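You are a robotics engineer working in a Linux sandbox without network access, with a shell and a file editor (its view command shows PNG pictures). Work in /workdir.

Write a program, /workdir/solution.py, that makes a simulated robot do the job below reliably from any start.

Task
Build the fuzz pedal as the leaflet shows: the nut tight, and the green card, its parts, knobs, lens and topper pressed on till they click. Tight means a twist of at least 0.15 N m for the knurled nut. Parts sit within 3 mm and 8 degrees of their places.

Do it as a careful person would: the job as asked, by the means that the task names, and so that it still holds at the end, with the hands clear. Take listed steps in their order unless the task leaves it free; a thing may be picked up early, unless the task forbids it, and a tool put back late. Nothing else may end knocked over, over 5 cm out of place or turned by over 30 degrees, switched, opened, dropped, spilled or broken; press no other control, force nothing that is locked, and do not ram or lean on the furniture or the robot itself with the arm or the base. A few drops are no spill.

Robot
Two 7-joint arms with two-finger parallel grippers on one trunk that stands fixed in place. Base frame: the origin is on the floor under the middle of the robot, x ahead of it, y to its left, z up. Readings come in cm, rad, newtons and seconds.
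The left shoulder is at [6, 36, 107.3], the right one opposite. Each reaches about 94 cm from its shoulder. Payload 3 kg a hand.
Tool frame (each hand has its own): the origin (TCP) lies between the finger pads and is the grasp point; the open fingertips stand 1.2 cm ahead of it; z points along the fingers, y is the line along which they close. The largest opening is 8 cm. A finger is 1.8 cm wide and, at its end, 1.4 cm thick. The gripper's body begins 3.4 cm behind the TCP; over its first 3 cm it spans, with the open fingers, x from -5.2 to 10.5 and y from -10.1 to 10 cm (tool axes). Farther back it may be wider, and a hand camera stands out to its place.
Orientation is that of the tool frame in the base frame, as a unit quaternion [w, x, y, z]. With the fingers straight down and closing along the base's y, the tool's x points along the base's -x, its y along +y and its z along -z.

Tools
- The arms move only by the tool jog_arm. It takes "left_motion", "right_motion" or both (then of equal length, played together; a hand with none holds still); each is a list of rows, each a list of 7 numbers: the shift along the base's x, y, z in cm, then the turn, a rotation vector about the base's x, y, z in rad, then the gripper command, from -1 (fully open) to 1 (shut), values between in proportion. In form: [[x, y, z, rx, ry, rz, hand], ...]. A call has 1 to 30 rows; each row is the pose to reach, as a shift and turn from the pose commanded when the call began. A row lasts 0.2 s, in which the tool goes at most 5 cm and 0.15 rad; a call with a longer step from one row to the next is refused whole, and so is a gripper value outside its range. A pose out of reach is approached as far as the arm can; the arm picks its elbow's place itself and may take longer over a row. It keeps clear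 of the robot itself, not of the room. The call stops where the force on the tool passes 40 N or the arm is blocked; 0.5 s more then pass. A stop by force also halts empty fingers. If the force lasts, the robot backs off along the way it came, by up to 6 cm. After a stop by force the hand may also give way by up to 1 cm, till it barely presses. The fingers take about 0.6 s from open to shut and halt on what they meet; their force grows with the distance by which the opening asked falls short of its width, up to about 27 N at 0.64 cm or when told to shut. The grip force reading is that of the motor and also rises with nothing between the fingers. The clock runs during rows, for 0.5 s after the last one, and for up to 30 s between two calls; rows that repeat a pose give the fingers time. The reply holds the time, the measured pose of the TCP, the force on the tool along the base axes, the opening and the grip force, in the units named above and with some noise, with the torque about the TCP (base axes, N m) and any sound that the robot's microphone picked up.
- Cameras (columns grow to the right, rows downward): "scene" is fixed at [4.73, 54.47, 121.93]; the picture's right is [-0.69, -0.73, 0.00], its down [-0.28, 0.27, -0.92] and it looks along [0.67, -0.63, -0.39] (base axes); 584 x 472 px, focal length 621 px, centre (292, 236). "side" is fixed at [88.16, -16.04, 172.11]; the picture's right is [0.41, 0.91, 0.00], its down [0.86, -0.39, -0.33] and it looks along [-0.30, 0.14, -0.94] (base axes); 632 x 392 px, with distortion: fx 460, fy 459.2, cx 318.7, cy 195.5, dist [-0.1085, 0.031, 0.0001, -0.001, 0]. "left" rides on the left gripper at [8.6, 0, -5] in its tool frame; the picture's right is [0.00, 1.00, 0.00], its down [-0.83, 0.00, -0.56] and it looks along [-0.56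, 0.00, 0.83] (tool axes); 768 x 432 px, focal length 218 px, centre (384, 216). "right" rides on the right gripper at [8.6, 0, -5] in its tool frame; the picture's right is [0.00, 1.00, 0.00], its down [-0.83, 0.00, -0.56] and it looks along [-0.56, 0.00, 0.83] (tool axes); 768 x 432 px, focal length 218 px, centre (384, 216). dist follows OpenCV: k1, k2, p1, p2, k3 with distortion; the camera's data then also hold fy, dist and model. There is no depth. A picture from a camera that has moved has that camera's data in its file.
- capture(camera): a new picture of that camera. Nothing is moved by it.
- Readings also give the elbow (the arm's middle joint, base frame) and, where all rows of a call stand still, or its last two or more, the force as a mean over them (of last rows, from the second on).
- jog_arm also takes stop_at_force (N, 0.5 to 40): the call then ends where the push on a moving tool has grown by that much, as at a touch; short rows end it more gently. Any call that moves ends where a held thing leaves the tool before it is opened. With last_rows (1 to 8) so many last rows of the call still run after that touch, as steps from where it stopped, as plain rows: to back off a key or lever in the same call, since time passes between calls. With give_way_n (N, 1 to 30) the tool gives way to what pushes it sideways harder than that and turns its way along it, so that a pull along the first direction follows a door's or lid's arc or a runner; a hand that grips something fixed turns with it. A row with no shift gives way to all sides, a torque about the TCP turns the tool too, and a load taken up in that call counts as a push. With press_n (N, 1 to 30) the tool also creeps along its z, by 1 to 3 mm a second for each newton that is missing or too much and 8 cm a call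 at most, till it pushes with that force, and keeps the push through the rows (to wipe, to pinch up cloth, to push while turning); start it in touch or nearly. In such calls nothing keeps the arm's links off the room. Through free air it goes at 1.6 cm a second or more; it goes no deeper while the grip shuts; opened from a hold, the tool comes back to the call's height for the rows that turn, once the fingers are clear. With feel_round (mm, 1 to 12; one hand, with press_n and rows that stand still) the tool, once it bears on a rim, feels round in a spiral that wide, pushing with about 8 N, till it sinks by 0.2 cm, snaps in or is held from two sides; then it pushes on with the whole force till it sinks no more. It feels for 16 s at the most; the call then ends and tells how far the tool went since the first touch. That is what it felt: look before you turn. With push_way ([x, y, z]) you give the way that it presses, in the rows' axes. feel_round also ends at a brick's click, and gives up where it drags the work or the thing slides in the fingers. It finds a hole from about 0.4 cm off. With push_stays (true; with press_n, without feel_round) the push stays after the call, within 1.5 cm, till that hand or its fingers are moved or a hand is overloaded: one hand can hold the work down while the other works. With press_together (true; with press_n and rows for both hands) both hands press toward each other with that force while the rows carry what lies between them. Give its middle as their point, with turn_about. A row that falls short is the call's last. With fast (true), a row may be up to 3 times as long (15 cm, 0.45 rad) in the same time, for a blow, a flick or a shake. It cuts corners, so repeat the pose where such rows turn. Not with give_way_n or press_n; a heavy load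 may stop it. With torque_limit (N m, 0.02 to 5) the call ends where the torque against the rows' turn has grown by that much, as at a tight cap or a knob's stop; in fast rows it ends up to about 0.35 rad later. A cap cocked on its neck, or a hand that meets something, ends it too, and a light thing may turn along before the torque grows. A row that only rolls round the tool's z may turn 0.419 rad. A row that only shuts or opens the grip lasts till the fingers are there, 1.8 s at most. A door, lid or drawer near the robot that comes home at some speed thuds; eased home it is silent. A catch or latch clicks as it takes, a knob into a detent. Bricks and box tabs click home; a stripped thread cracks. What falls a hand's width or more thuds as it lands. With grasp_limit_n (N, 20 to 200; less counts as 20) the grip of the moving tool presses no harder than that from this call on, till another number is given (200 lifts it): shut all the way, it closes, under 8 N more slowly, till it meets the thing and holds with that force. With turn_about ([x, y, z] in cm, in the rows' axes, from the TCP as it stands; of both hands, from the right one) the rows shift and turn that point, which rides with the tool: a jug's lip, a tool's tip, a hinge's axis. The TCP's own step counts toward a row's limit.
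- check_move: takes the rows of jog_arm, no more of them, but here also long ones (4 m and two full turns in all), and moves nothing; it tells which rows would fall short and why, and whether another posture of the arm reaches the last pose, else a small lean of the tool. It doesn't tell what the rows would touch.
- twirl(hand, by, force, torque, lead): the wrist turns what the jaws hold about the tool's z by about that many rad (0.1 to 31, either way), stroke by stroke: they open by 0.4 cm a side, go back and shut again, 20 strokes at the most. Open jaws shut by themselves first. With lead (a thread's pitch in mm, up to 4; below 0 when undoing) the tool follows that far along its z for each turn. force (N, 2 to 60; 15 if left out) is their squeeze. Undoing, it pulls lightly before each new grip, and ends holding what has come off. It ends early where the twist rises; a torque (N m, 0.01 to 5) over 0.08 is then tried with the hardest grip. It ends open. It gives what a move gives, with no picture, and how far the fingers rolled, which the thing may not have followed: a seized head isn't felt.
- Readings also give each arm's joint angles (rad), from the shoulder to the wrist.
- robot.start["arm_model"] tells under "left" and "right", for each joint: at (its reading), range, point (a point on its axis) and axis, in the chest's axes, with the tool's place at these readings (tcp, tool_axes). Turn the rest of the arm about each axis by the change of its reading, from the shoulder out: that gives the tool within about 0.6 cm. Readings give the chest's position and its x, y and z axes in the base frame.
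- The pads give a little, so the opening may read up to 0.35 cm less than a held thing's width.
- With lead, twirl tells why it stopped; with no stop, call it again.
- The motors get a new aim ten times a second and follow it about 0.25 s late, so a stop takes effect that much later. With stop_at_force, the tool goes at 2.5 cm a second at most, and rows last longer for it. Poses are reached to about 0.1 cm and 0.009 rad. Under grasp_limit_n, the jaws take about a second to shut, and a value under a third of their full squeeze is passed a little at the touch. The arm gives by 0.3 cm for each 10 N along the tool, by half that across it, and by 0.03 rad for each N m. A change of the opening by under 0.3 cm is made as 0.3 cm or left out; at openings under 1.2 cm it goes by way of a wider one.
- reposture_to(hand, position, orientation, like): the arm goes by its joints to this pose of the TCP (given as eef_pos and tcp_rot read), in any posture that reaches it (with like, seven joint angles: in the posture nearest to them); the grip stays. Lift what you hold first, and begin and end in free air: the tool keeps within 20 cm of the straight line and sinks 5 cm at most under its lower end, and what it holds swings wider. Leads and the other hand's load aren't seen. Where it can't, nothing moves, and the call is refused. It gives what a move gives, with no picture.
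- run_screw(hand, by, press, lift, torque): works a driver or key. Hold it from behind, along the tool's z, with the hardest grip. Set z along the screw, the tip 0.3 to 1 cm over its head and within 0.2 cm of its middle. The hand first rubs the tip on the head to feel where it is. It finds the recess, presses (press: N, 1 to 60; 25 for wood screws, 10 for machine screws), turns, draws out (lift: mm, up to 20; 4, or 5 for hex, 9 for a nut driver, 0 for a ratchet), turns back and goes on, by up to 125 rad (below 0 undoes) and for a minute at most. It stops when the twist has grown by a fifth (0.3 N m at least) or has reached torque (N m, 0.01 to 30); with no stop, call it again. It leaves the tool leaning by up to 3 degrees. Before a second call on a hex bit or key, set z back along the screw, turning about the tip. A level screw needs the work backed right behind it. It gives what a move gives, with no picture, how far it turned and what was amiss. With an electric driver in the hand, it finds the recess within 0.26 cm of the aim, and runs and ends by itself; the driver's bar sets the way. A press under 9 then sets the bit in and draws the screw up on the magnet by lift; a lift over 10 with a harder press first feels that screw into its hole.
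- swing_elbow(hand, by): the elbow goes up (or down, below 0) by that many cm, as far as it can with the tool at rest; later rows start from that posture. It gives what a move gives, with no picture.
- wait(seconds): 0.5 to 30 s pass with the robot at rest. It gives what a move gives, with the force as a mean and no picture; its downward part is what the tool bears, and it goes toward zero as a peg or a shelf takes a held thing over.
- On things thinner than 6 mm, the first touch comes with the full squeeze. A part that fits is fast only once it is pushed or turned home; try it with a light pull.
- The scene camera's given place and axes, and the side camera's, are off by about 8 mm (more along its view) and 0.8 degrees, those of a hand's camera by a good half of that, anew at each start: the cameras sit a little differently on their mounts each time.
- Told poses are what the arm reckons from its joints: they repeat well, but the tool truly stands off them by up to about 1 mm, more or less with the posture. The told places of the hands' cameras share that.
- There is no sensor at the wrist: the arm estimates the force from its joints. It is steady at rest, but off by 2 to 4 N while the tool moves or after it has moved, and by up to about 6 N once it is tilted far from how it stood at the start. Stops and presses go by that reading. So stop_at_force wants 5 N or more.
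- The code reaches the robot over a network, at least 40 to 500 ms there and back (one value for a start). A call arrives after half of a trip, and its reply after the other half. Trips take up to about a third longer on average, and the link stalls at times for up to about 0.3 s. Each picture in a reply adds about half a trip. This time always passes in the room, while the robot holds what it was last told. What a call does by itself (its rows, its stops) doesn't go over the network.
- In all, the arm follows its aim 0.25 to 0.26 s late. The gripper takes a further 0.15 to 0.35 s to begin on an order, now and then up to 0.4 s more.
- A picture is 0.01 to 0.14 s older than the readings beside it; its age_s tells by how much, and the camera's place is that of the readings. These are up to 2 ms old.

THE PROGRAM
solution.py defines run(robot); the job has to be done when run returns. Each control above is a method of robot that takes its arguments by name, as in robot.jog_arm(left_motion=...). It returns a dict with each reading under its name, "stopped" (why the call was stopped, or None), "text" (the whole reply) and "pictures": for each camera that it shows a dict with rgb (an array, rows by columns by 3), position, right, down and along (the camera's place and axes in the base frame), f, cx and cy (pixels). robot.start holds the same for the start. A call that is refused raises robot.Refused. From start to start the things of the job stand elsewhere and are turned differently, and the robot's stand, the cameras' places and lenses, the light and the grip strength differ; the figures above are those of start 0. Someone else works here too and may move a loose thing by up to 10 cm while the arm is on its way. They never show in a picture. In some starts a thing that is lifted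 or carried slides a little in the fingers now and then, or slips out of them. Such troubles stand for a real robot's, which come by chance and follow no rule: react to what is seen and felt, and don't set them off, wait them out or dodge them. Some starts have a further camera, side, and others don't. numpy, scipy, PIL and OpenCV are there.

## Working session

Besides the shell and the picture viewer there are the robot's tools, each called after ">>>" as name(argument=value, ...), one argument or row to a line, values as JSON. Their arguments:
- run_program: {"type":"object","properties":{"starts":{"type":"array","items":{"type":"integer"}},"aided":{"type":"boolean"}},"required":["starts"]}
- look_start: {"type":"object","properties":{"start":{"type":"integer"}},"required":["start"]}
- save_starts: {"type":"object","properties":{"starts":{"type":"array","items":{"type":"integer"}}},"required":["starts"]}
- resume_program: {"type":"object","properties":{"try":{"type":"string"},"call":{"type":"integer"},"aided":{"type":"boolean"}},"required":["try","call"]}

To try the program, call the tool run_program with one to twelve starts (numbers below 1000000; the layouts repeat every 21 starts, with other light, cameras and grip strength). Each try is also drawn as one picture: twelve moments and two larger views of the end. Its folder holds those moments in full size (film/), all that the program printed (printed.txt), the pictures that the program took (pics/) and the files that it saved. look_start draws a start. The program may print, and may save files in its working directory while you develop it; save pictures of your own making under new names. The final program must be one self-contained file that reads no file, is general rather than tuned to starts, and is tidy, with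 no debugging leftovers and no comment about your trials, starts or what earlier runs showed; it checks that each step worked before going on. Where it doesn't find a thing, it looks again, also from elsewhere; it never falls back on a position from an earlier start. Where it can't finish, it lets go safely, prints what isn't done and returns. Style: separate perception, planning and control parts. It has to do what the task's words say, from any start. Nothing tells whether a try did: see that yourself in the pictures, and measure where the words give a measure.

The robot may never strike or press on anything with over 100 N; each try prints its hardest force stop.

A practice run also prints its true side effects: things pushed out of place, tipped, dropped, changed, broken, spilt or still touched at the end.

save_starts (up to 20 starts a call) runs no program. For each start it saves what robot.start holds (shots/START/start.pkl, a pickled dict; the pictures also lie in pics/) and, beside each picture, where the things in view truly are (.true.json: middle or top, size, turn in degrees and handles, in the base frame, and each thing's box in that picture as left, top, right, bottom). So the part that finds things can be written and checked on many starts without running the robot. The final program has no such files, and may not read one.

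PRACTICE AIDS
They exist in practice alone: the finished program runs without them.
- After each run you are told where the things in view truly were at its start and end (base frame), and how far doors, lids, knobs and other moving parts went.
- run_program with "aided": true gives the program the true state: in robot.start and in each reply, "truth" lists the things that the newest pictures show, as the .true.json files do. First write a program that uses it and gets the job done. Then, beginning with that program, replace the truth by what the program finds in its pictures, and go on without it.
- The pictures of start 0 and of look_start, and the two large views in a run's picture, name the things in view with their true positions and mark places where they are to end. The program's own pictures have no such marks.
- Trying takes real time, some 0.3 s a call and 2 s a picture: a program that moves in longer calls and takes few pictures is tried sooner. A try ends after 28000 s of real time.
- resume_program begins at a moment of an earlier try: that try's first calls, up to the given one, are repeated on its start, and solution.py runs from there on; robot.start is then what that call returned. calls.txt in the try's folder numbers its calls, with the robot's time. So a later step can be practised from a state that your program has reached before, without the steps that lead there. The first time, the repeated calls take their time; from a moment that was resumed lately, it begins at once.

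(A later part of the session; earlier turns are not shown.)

```bash
cd /workdir && wc -l src/*.py
```

```text
   12 src/00_head.py
  158 src/10_geometry.py
   62 src/20_hand.py
  211 src/30_kit.py
   37 src/35_relief.py
  263 src/40_view.py
  142 src/45_match.py
  180 src/50_bench.py
  105 src/60_room.py
  215 src/65_moves.py
  101 src/70_control.py
  309 src/80_job.py
 1795 total
```

```bash
cd /workdir && cat src/80_job.py
```

```text
# ---------------------------------------------------------------------------
# The job
# ---------------------------------------------------------------------------

OVERVIEW = {"left": np.array([50.0, 18, 104, 0, 0]), "right": np.array([50.0, -22, 104, 0, 0])}
PARKING = {"left": np.array([42.0, 52, 102, 0, 0]), "right": np.array([42.0, -52, 102, 0, 0])}
SURVEY_ROWS = {"left": (38, 26, 14), "right": (-3, -16, -29)}
SURE, LIKELY = 0.3, 0.18
HOVER = 3.5
NUT_TORQUE = 0.25


class Job:
    """Works through the seats with one arm over the bench at a time."""

    def __init__(self, robot):
        self.hands = {side: Hand(robot, side) for side in SHOULDERS}
        self.hand, self.bench = self.hands["left"], None

    # Getting about

    def park(self, hand):
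        goal = PARKING[hand.side]
        if np.abs(hand.aim - goal).max() > 1:
            way = Room(self.bench).route(hand.aim, goal, hand.opening) if self.bench and hand.aim[2] < 100 else [goal]
            hand.travel(way)

    def use(self, side):
        if self.hand.side != side:
            self.park(self.hand)
            self.hand = self.hands[side]
        return self.hand

    def go(self, room, options, opening):
        """Takes a hand to the first of some aims, each given with its arm, that it can reach."""
        for side, aim in options[:15]:
            hand = self.use(side)
            way = room.route(hand.aim, aim, max(opening, hand.opening))
            if hand.reaches(way):
                hand.travel(way[:1]) if hand.aim[2] < way[0][2] - 0.5 else None
                hand.opening = opening
                hand.travel(way[1:] or way)
                return aim
        raise Mishap("no arm reaches there")

    # Looking

    def sweep(self, side, yaw=0, pitch=20, height=17):
        """Pictures of one arm's half of the bench."""
        views, room = [], Room(self.bench)
        for x, opening, rows in ((-8, 8.0, SURVEY_ROWS[side]), (3, 3.0, SURVEY_ROWS[side][::-1])):
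            for y in rows:
                eye, options = self.bench.mat([x, y, height]), []
                for back in range(0, 20, 2):
                    aim = np.array([*(eye - tool_axes(yaw, pitch) @ CAMERA_MOUNT.pos - back * X), yaw, pitch])
                    if strain(side, aim) < 0.9 and room.floors(aim, opening)[0] < aim[2] - 0.5:
                        options.append((side, aim))
                if options:
                    self.go(room, options, opening)
                    views.append(self.hand.look())
        return views

    def survey(self):
        """Finds the mat, learns how the hand cameras sit, and takes stock of the kit."""
        views = {}
        for side, hand in self.hands.items():
            hand.travel([OVERVIEW[side]])
        for side, hand in self.hands.items():
            views[side] = [hand.look()]
            balance_colours(hand.camera, views[side])
        mat, score = find_mat(views["left"] + views["right"])
        if score < 0.1:
            raise Unfinished("the mat is not in sight")
        self.park(self.hands["right"])
        self.bench = bench = Bench(mat)
        bench.loose = [Thing(KINDS["cover"], mat @ Pose([0, y, 4])) for y in (10, 19)]  # keeps the hands high for now
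        close = {side: self.sweep(side) for side in SHOULDERS}
        bench.loose = []
        for side, hand in self.hands.items():
            calibrate_mount(hand.camera, views[side] + close[side])
            balance_colours(hand.camera, views[side] + close[side])
        both = [view.renewed() for view in close["left"] + close["right"]]
        bench.mat = bench.pedal = fit(MAT, mat, both, (1, 1, 0, 0, 0, 2), (12, 8, 5, 3, 2))[0]
        bench.locate_pedal(both)
        bench.take_stock(both, [KINDS["card"], KINDS["cover"]])
        for side, hand in self.hands.items():
            refine_mount(hand.camera, [view.renewed() for view in views[side] + close[side]], bench.solids())
        both = [view.renewed() for view in both]
        bench.locate_pedal(both)
        bench.take_stock(both, KINDS.values())

    def look_at(self, target, kind, earlier=(), height=10.5):
        self.go(*plan_looks(self.bench, target, kind, earlier, self.hand, height), 8.0)
        return self.hand.look()

    def inspect(self, thing, seat):
        """Looks at a part from close by, from more sides while in doubt. Returns whether it is there."""
        at_pedal = np.linalg.norm(self.bench.pedal.local(thing.pose.pos)[:2]) < 8
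        thing.views = []
        for count in (1, 2, 3):
            thing.views.append(self.look_at(thing.pose.pos, thing.kind, thing.views))
            if at_pedal and count == 1:
                continue
            seen = self.bench.recognise(thing, thing.views, seat)
            if seen.score > SURE or count > 1 and seen.score < 0:
                break
        if seen.score > LIKELY:
            thing.pose = seen.pose
        thing.score = seen.score
        if at_pedal:
            self.bench.locate_pedal(thing.views, 0.15)
        return seen.score > LIKELY

    def searches(self, kind, lost):
        """Sets of views in which to seek a part: round where it was lost, then of the whole bench from more sides."""
        sides = sorted(SHOULDERS, key=lambda side: side != self.hand.side)
        if lost:
            yield lost.views
            yield lost.views + [self.look_at(lost.pose.pos, kind, lost.views, 17)]
        for yaw, pitch, height in ((0, 20, 17), (50, 15, 13), (-50, 15, 13)):
            for side in sides:
                yield self.sweep(side, yaw, pitch, height)

    def find(self, seat, thing):
        """A loose part for a seat, freshly seen: the given one if it is still there."""
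        kind, bench, refuted = seat.kind, self.bench, []

        def nearest():
            return min((t for t in bench.loose if t.kind is kind), default=None,
                       key=lambda t: np.linalg.norm(t.pose.pos - bench.pedal.pos) - 40 * min(t.score, SURE))

        thing = thing if thing in bench.loose else nearest()
        if thing and self.inspect(thing, seat):
            return thing
        if thing:
            bench.loose.remove(thing)
            refuted.append(thing)
        for stage, views in enumerate(self.searches(kind, thing)):
            for _ in range(3):
                bench.take_stock(views, [kind], 0.15 if thing and stage < 2 else 0.0, refuted)
                other = nearest()
                if not other or thing and stage == 0 and bench.missing(kind):
                    break
                if self.inspect(other, seat):
                    return other
                bench.loose.remove(other)
                refuted.append(other)
        raise Unfinished(f"no {kind.name} is to be found")

    # Handling

    def approach(self, thing, seat):
        """Plans a move, brings the hand over the part and corrects the move by a last look."""
        for _ in range(3):
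            planner = Planner(self.bench, thing, seat, self.hand.side)
            move = next((move for move in islice(planner.moves(), 40) if self.can_make(move, planner.room)), None)
            if not move:
                raise Mishap(f"the {thing.kind.name} cannot be taken where it lies")
            self.go(Room(self.bench), [(move.side, raised(move.pick, HOVER + thing.kind.half))], move.grip.opening)
            view = self.hand.look()
            thing.views = thing.views[-2:] + [view]
            seen = self.bench.recognise(thing, thing.views, seat)
            if score_pose(thing.kind, seen.pose, [view]) < min(0.05, thing.score - 0.3):
                raise Mishap(f"the {thing.kind.name} is no longer there")
            change, thing.pose = seen.pose @ thing.pose.inverse(), seen.pose
            corrected = np.array([*change(move.pick[:3])[:2], move.pick[2], move.pick[3] + change.yaw, move.pick[4]])
            if np.linalg.norm(change(move.pick[:3]) - move.pick[:3]) < 0.2 and degrees_apart(change.rot, np.eye(3)) < 10:
                move.pick = corrected
                return move, planner
        raise Mishap(f"the pictures of the {thing.kind.name} disagree")

    def can_make(self, move, room):
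        hand, over = self.use(move.side), raised(move.pick, HOVER)
        return hand.reaches(room.route(hand.aim, over, 8)[1:] + [move.pick, over, raised(move.put, HOVER), move.put])

    def advance(self, thing, seat):
        """Makes one move with a part: on to its seat, or to where and how it is easier to take."""
        move, planner = self.approach(thing, seat)
        hand, grip, kind = self.hand, move.grip, thing.kind
        hand.travel([raised(move.pick, hand.aim[2] - move.pick[2])])
        if hand.creep(move.pick, 0.25, 8) and hand.aim[2] > move.pick[2] + 0.15:
            raise Mishap(f"the fingers met something beside the {kind.name}")
        hand.open_to(0.0)
        if not (grip.width - 0.35 if move.seat else min(kind.size) / 2) < hand.width < grip.width + 0.3:
            hand.open_to(grip.opening)
            raise Mishap(f"the fingers missed the {kind.name}")
        hand.heard, thing.clicked = "", False
        above = seat.entry - seat.release + 1.5 if move.seat else 1.5
        self.carry(grip, planner.room, raised(move.put, above))
        if move.seat:
            self.insert(move, planner)
        else:
            self.set_down(grip, move.put)
            thing.pose = move.outcome

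    def carry(self, grip, room, aim):
        hand, thing = self.hand, grip.thing
        try:
            hand.travel(room.route(hand.aim, aim, grip.width, grip.held(thing.kind.skin)), 3.0)
            if hand.width < min(thing.kind.size) / 2:
                raise Mishap(f"the {thing.kind.name} slipped out")
        finally:
            thing.pose = hand.measured @ grip.held

    def set_down(self, grip, aim):
        self.hand.creep(aim, 0.15, 9)
        self.let_go(grip, grip.release + 0.4)

    def let_go(self, grip, opening):
        hand = self.hand
        grip.thing.pose = hand.measured @ grip.held
        hand.open_to(min(max(opening, hand.width + 0.5), 8))
        hand.travel([raised(hand.aim, 1.0 + 2 * grip.thing.kind.half)], 1.0)

    def insert(self, move, planner):
        """Lowers the held part on to its seat, feeling for the way in where it does not sink at once."""
        hand, grip, seat, thing = self.hand, move.grip, move.seat, move.grip.thing
        view = hand.look()
        held, score = measure_load(thing.kind, grip.held, view)
        thing.pose = view.hand @ held
        self.bench.locate_pedal([view], 0.1)
        target = self.bench.pedal @ seat.pose(seat.release)
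        put = grip.putting(target.pos, move.put[3] + target.yaw - planner.pedal.yaw, move.put[4])
        hand.travel([raised(put, seat.entry - seat.release + 0.4)], 0.6)
        for _ in range(3):
            stopped = hand.creep(put, 0.12, 7)
            if hand.measured.pos[2] < put[2] + 0.2 and seat.entry - seat.release > 0.3:
                break
            hand.feel_round(seat.feel)
            put = np.array([*hand.aim[:2], put[2], *hand.aim[3:]])
            if hand.measured.pos[2] < put[2] + 0.15:
                break
        self.let_go(grip, grip.release)
        thing.clicked = "snap" in hand.heard

    def press(self, thing, seat):
        """Pushes a seated part home with the fingertips. Returns whether it clicked."""
        options = [(side, raised(aim, 0.7)) for side, aim in plan_presses(self.bench, thing, seat, self.hand)]
        over = self.go(Room(self.bench), options, thing.kind.press[1])
        hand = self.hand
        hand.heard = ""
        for force in (19, 6):
            hand.creep(raised(over, -1.8), 0.07, force)
            if "snap" in hand.heard:
                break
        proud = hand.measured.pos[2] - (over[2] - 0.7)
        hand.travel([raised(over, 2.5)], 1.0)
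        if "snap" not in hand.heard and thing.kind.blank and proud < 0.17:  # it went down without a catch: its top is below
            thing.pose = Pose(thing.pose.pos, thing.pose.rot @ spin(180, X))
        return "snap" in hand.heard

    def tighten(self, thing, seat):
        """Runs the nut down its thread until it is tight."""
        for _ in range(10):
            middle = self.bench.pedal([*seat.place, seat.home + 0.5 + FINGERTIP])
            options = [(cost + 0.5 * (side != self.hand.side), side, aim) for side in SHOULDERS for yaw in (45, 225)
                       for aim, cost in windings(side, np.array([*middle, self.bench.pedal.yaw + yaw, 0]))
                       if strain(side, aim - [0, 0, 0, 90, 0]) < np.inf]
            options = [(side, raised(aim, 1.5)) for _, side, aim in sorted(options, key=lambda option: option[0])]
            over = self.go(Room(self.bench), options, thing.kind.size[0] + 0.8)
            if self.hand.creep(raised(over, -1.5), 0.2, 8):
                raise Mishap("the fingers met something beside the nut")
            tight = self.hand.twirl(2 * np.pi, NUT_TORQUE)
            self.hand.travel([raised(self.hand.aim, 2.0)], 1.0)
            if tight:
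                return True
        return False

    def install(self, seat):
        """Brings a part to its seat and makes it fast, looking at it before and after each move."""
        bench, thing, doubted = self.bench, None, False
        for _ in range(24):
            try:
                thing = self.find(seat, thing)
                if doubted or not seat.holds(bench.pedal.inverse() @ thing.pose):
                    doubted = False
                    self.advance(thing, seat)
                elif seat.home is None or thing.clicked or (self.tighten if seat.kind.name == "nut" else self.press)(thing, seat):
                    bench.loose.remove(thing)
                    bench.fitted.append(Thing(seat.kind, seat.pose(seat.home or seat.rest)))
                    return
                else:
                    doubted = True
            except Mishap as mishap:
                print(f"Trying again: {mishap}.")
                self.recover()
        raise Unfinished(f"the {seat.kind.name} would not go on")

    def recover(self):
        """Puts down whatever the hand holds and lifts it clear."""
        hand = self.hand
        if hand.opening == 0 and hand.width > 0.2:
            hand.creep(raised(hand.aim, TABLE_Z - hand.aim[2]), 0.2, 7)
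            hand.open_to(min(hand.width + 0.8, 8))
        hand.follow(steps_along([hand.aim, raised(hand.aim, 4.0)], 1.0, 5))


def run(robot):
    job, done = Job(robot), 0
    try:
        job.survey()
        for seat in SEATS:
            job.install(seat)
            done += 1
        print("The pedal is built.")
    except (Unfinished, Mishap, robot.Refused) as problem:
        print(f"Stopped: {problem}. Not done: {', '.join(seat.kind.name for seat in SEATS[done:])}.")
        job.recover()
    job.park(job.hand)
```

```bash
cd /workdir && cat src/70_control.py src/30_kit.py
```

```text
# ---------------------------------------------------------------------------
# Control
# ---------------------------------------------------------------------------

class Mishap(Exception):
    """A move did not go as planned; the step can be tried again."""


class Unfinished(Exception):
    """The job cannot go on."""


class Hand:
    """One arm, steered by aims. It keeps track of the pose last commanded, since all rows count from that."""

    def __init__(self, robot, side):
        self.robot, self.side, self.camera = robot, side, Camera()
        self.opening, self.heard = 8.0, ""
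        self.read(robot.start)
        self.stay(0.0)

    def read(self, reply):
        w, x, y, z = reply[f"{self.side}_tcp_rot"]
        self.measured = Pose(reply[f"{self.side}_eef_pos"], Rotation.from_quat([x, y, z, w]).as_matrix())
        self.width = reply[f"{self.side}_width"]
        self.heard += str(reply.get("heard") or "")
        return reply

    def stay(self, about_yaw):
        """Takes the hand to be commanded to where it stands."""
        self.commanded, rot = self.measured, self.measured.rot
        yaw = about_yaw + wrap(heading(rot[:, 1]) - 90 - about_yaw)
        self.aim = np.array([*self.measured.pos, yaw, np.degrees(np.arcsin(rot[2, 0]))])

    def rows(self, aims):
        rows, last = [], np.zeros(3)
        for aim in aims:
            short = Rotation.from_matrix(tool_axes(*aim[3:]) @ self.commanded.rot.T).as_rotvec()
            long = short * (1 - 2 * np.pi / max(np.linalg.norm(short), 1e-9))
            last = long if short.any() and np.linalg.norm(long - last) < np.linalg.norm(short - last) else short
            rows.append([*(aim[:3] - self.commanded.pos).tolist(), *last.tolist(), 1 - float(self.opening) / 4])
        return {f"{self.side}_motion": rows}

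    def reaches(self, way):
        return "fall short" not in self.robot.check_move(**self.rows(steps_along([self.aim, *way], 100, 45)[:30]))["text"]

    def follow(self, aims, **options):
        """Runs through some aims, a row each. Returns why the arm was stopped, if it was."""
        for first in range(0, len(aims), 22):
            part = aims[first:first + 22]
            stopped = self.read(self.robot.jog_arm(**self.rows(part), **options))["stopped"]
            if stopped:
                nearest = min(part, key=lambda aim: degrees_apart(tool_axes(*aim[3:]), self.measured.rot))
                self.stay(nearest[3])
                return stopped
            self.aim, self.commanded = np.array(part[-1]), tool_pose(part[-1])
        return None

    def travel(self, way, pace=4.2):
        """Goes through free air, coming to rest at each corner of the way."""
        aims = [aim for a, b in zip([self.aim, *way], way) for aim in steps_along([a, b], pace, 7.5) + [b]]
        if stopped := self.follow(aims + aims[-1:]):
            raise Mishap(stopped)
        if np.linalg.norm(self.measured.pos - self.commanded.pos) > 0.12:
            self.commanded = Pose(self.measured.pos, self.commanded.rot)
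        if degrees_apart(self.measured.rot, self.commanded.rot) > 0.8:
            self.commanded = Pose(self.commanded.pos, self.measured.rot)

    def creep(self, aim, pace, force):
        """Goes straight to an aim in short rows, unless a push grows to a force first. Returns whether one did."""
        sent, rot = self.commanded, tool_axes(*aim[3:])
        stopped = self.follow(steps_along([self.aim, aim], pace, 1.0) + [aim], stop_at_force=force)
        if stopped and "as was asked" in stopped and degrees_apart(sent.rot, rot) < 0.1:
            self.aim = np.array([*aim[:2], self.measured.pos[2], *aim[3:]])
            self.commanded = tool_pose(self.aim)
        return bool(stopped)

    def hold_still(self, rows, **options):
        motion = [[0.0] * 6 + [1 - float(self.opening) / 4]] * rows
        return self.read(self.robot.jog_arm(**{f"{self.side}_motion": motion}, **options))

    def open_to(self, opening):
        self.opening = opening
        self.hold_still(3)

    def feel_round(self, reach):
        """Presses a held part down lightly, feeling round for its way in."""
        self.hold_still(6, press_n=8, feel_round=reach, push_way=[0, 0, -1])
        self.stay(self.aim[3])

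    def twirl(self, by, torque):
        """Turns a nut down its thread. Returns whether the twist has risen to the torque."""
        reply = self.read(self.robot.twirl(hand=self.side, by=by, torque=torque, lead=1.0))
        self.stay(self.aim[3])
        self.opening = self.width
        return "rose to the torque" in str(reply["stopped"])

    def look(self):
        view = View(self.robot.capture(camera=self.side)["pictures"][self.side], self.camera, self.width)
        self.commanded = Pose((self.commanded.pos + view.hand.pos) / 2, self.commanded.rot)
        return view
# ---------------------------------------------------------------------------
# Models of the kit. The pedal's x runs from the switch to the pots; its heights count from the mat.
# ---------------------------------------------------------------------------

TABLE_Z, MAT_Z = 75.0, 76.0
MAT_SIZE = np.array([21.0, 66.0])
BACK_X = 13.2  # from the mat's middle to where the leaflet may begin
POSTS = [(5.6, -2.0), (5.6, 2.0), (-5.6, -2.0), (-5.6, 2.0)]
POTS = [(4.6, -1.4), (4.6, 1.4), (2.0, 0.0)]
LAMP, SWITCH = (-1.0, 0.0), (-4.2, 0.0)
SOCKETS = {"red capacitor": (0.32, -1.73), "yellow capacitor": (-2.09, -1.73), "chip": (-1.0, 1.54)}
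PLATE_Z, CARD_Z, COVER_Z = 0.3, 2.2, 4.0


def rim_points(outline, spacing):
    """Points along an outline, and the outward normal at each."""
    points, normals = [], []
    for a, b in zip(outline, np.roll(outline, -1, 0)):
        row = np.linspace(a, b, 2 + int(np.linalg.norm(b - a) / spacing))[:-1]
        points.append(row)
        normals.append(np.tile(unit((b - a)[::-1] * [1, -1]), (len(row), 1)))
    return np.vstack(points), np.vstack(normals)


class Kind:
    """A sort of part. Its frame lies in its middle; x is its length or pointer, z is up once it is fitted.

    A keyed part has a front; a blank one has a top that does not show.
    """

    def __init__(self, name, size, tint, count=1, round_=False, keyed=False, either_way_up=False, blank=False):
        self.name, self.size, self.tint, self.count = name, np.array(size, float), tint, count
        self.round, self.keyed, self.either_way_up, self.blank = round_, keyed, either_way_up, blank
        self.half = self.size[2] / 2
        self.radius = np.linalg.norm(self.size[1:] if round_ else self.size) / 2
        self.outline = circle(size[0], sides=16) if round_ else rectangle(*size[:2])
        self.press = (self.half * Z, 0.0)  # where fingertips push it home, and how far apart they are
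        self.probes = {}
        spacing = 0.15 * max(self.size) ** 0.5
        self.shape = Shape(spacing)
        rim = rim_points(self.outline, spacing)[0]
        self.skin = np.vstack([lifted(rim, z) for z in np.linspace(-self.half, self.half, 2 + int(size[2] / spacing))]
                              + [lifted(rim[::2] * share, z) for share in (0.25, 0.5, 0.75) for z in (-self.half, self.half)])

    def uprightness(self, rot):
        return abs(rot[2, 2]) if self.either_way_up else rot[2, 2]

    def twin(self, rot, like):
        """Of the turns in which the part looks as it does in this one, the one nearest to another."""
        flips = [np.eye(3)] + [spin(180, X)] * (self.blank or self.either_way_up)
        spins = [0] if self.keyed else range(0, 360, 5 if self.round else 180)
        return max((rot @ flip @ spin(angle) for flip in flips for angle in spins), key=lambda r: np.sum(r * like))

    def solid(self, edges="top sides foot"):
        self.shape.prism(self.outline, -self.half, self.half, edges)
        return self

    def bored(self, diameter, ends=(-1, 1)):
        for end in ends:
            self.shape.mark(circle(diameter, sides=12), end * self.half, end * Z)
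        return self

    def paint(self, tint, points, normals):
        """Spots whose colour is known."""
        rows = np.column_stack([points, np.broadcast_to(normals, np.shape(points))])
        self.probes[tint] = np.vstack([self.probes.get(tint, rows[:0]), rows])
        return self

    def paint_ends(self, outline, tint=None):
        for end in (-1, 1):
            self.paint(tint or self.tint, lifted(outline, end * self.half), end * Z)
        return self

    def painted(self, share=0.5):
        """Gives the part its colour all round: on the walls, and on a ring on each end."""
        following = np.roll(self.outline, -1, 0)
        for a, b in list(zip(self.outline, following))[::2 if self.round else 1]:
            spots = np.linspace(a, b, 3 if self.round else 4)[1:-1]
            self.paint(self.tint, np.vstack([lifted(spots, z * self.half) for z in (-0.4, 0.4)]),
                       unit(np.append((b - a)[::-1] * [1, -1], 0)))
        return self.paint_ends(share * (self.outline[1::2] if self.round else rim_points(self.outline, self.size[1])[0]))


def make_knob():
    kind = Kind("knob", (1.86, 1.86, 1.47), "black", 3, round_=True, keyed=True).solid().painted(0.72)
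    kind.shape.mark(rectangle(0.7, 0.2, 0.5), kind.half)
    return kind.paint("light", [[x, 0, kind.half] for x in (0.35, 0.5, 0.65)], Z)


def make_chip():
    kind = Kind("chip", (1.98, 0.8, 0.8), "black", keyed=True).solid(edges="")
    kind.shape.samples = Shape(0.2).prism(rectangle(1.98, 0.66), 0.06, 0.4).mark(circle(0.34, 0.7, sides=8), 0.4).samples
    for side in (-1, 1):
        for x in np.linspace(-0.77, 0.77, 7):
            kind.shape.line([x, 0.39 * side, -0.35], [x, 0.39 * side, -0.05], side * Y)
        kind.paint("black", [[x, 0.33 * side, 0.28] for x in (-0.6, 0, 0.6)], side * Y)
    kind.paint("black", [[x, 0, 0.4] for x in (-0.7, -0.4, -0.1, 0.2)], Z)
    kind.paint("black", [[x, 0, 0.06] for x in (-0.6, 0, 0.6)], -Z)
    return kind.paint("light", [[0.7, 0, 0.4]], Z)


def make_battery():
    kind = Kind("battery", (4.62, 2.58, 1.7), "blue", keyed=True, either_way_up=True).solid()
    seam = Shape(0.3).prism(rectangle(2, 2.58, 0.08), -kind.half, kind.half).samples
    kind.shape.samples = np.vstack([kind.shape.samples, seam[seam[:, 0] > 1.07]])
    kind.paint_ends(rectangle(1.6, 1.9, -0.2)).paint_ends(rectangle(0.4, 1.6, 1.7), "light")
    kind.paint_ends(rectangle(1.6, 1.9, -0.2), "navy")
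    for side in (-1, 1):
        kind.paint("blue", [[x, 1.29 * side, 0] for x in (-1.6, -0.6, 0.4)], side * Y)
        kind.paint("light", [[1.7, 1.29 * side, 0]], side * Y)
    return kind


def make_card():
    kind = Kind("card", (12.2, 5.0, 0.16), "green", keyed=True).solid("top")
    shape, face = kind.shape, kind.half
    shape.spacing = 0.2
    for post in POSTS:
        shape.mark(circle(0.59, *post, 10), face)
    for pot in POTS:
        shape.prism(circle(1.63, *pot), face, 1.52, "top").prism(circle(0.59, *pot, 12), 1.52, 2.82, "sides")
    for name, socket in SOCKETS.items():
        shape.prism(rectangle(2.3 if name == "chip" else 2.05, 1.09, *socket), face, 0.42, "top")
    shape.prism(circle(0.51, *LAMP, 12), face, 2.62, "sides").prism(rectangle(1.78, 1.78, *SWITCH), face, 1.51, "top")
    shape.prism(circle(1.21, *SWITCH), 1.51, 2.92, "sides").prism(circle(0.87, *SWITCH), 2.92, 3.7, "top")
    kind.press = (np.array([*LAMP, 0.42]), 2.0)
    kind.paint("green", lifted([(x, 2.2) for x in (-4, -2.8, 1, 2.5)] + [(0.3, -0.5), (-2.3, 0), (3.2, -2.2)], face), Z)
    return kind.paint("light", lifted(np.array(POTS) + [0, 0.55], 1.52), Z)


def make_cover():
    kind = Kind("cover", (13.0, 5.8, 3.7), "orange", keyed=True).solid().painted(0.85)
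    kind.shape.spacing = 0.2
    holes = [(pot, 0.78) for pot in POTS] + [(LAMP, 0.66), (SWITCH, 1.35)]
    for place, diameter in holes:
        kind.shape.mark(circle(diameter, *place, 12), kind.half)
    return kind.paint("black", lifted([place for place, _ in holes], kind.half), Z)


KINDS = {kind.name: kind for kind in [
    Kind("spacer", (1.0, 1.0, 1.9), "light", 4, round_=True, either_way_up=True).solid().bored(0.56).painted(0.78),
    make_battery(),
    make_card(),
    Kind("yellow capacitor", (1.78, 0.78, 1.19), "yellow", blank=True).solid().painted(),
    Kind("red capacitor", (1.78, 0.78, 1.19), "red", blank=True).solid().painted(),
    make_chip(),
    make_cover(),
    Kind("washer", (2.44, 2.44, 0.29), "light", round_=True, either_way_up=True).solid().bored(1.3)
    .paint_ends(circle(1.9, sides=8)),
    Kind("nut", (2.6, 2.6, 0.78), "light", round_=True, either_way_up=True).solid().bored(1.25)
    .paint_ends(circle(1.9, sides=8)),
    make_knob(),
    Kind("topper", (2.22, 2.22, 1.02), "green", round_=True).solid().bored(0.95, [-1]).painted(0.7),
    Kind("lens", (1.3, 1.3, 1.04), "red", round_=True).solid().bored(0.55, [-1]).painted(0.7)]}


def make_mat():
    """The mat with the rests that are fixed on it."""
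    shape = Shape(1.0).prism(rectangle(*MAT_SIZE), TABLE_Z - MAT_Z, 0, "top")
    shape.prism(rectangle(3.0, 1.8, 6.2, -8.5), 0, 0.6, "").prism(circle(1.8, 5.8, -21.5), 0, 0.9, "")
    for x in (-3.0, 3.0):
        shape.prism(rectangle(0.8, 3.2, x, 19.2), 0, 0.9, "")
    for x, y in product((-1.8, -6.6), (25.5, 30.1)):
        shape.prism(circle(0.4, x, y, 8), 0, 0.75, "")
    return shape


def make_nest():
    """The wooden frame with the pedal's base in it."""
    shape = Shape().prism(rectangle(14.7, 7.5), 0, PLATE_Z, "top").mark(rectangle(13.06, 5.86), PLATE_Z)
    for post in POSTS:
        shape.prism(circle(0.47, *post, 12), PLATE_Z, 2.7, "sides")
    for end, side in product((-1, 1), repeat=2):
        shape.prism(rectangle(1.55, 0.2, 2.0 * end, 1.5 * side), PLATE_Z, 0.9, "")
        shape.prism(rectangle(1.8, 0.2, 3.7 * end, 2.6 * side), PLATE_Z, 0.75, "")
        shape.prism(rectangle(0.2, 1.6, 2.68 * end, 0.8 * side), PLATE_Z, 0.9, "")
    return shape


MAT, NEST = make_mat(), make_nest()


class Seat:
    """A place in the pedal. Its heights are those of the part's underside.

    The part meets the pedal at entry, sinks to rest by itself, and, if it clicks, is pressed on to home.
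    It is let go at release; feel is how widely (mm) the hand may have to feel round for the way in.
    """

    def __init__(self, name, place, entry, rest, home=None, release=None, feel=3):
        self.kind, self.place, self.feel = KINDS[name], place, feel
        self.entry, self.rest, self.home, self.release = entry, rest, home, release or rest

    def pose(self, height):
        return Pose([*self.place, height + self.kind.half])

    def holds(self, pose):
        """Whether a part at this pose, in the pedal's frame, sits here the right way round."""
        kind, off = self.kind, pose.pos - self.pose(self.rest).pos
        askew = abs(wrap(pose.yaw, 360 if kind.keyed else 180)) * (kind.keyed or not kind.round)
        return (np.linalg.norm(off[:2]) < 0.25 and off[2] < max(0.25, (self.entry - self.rest) / 2)
                and kind.uprightness(pose.rot) > 0.99 and askew < 5)


SEATS = ([Seat("spacer", post, 2.75, PLATE_Z, feel=4) for post in POSTS]
         + [Seat("battery", (-0.1, 0), 0.95, PLATE_Z), Seat("card", (0, 0), 2.75, 2.3, CARD_Z)]
         + [Seat(name, socket, 2.7, 2.5, 2.36, feel=2) for name, socket in SOCKETS.items()]
         + [Seat("cover", (0, 0), 0.72, PLATE_Z, feel=4), Seat("washer", SWITCH, 6.0, COVER_Z, release=4.3),
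            Seat("nut", SWITCH, 6.0, 4.9, 4.3)]
         + [Seat("knob", pot, 5.1, 4.3, 4.1) for pot in POTS]
         + [Seat("topper", SWITCH, 6.0, 5.5, 5.3), Seat("lens", LAMP, 4.9, 4.1, COVER_Z)])
```

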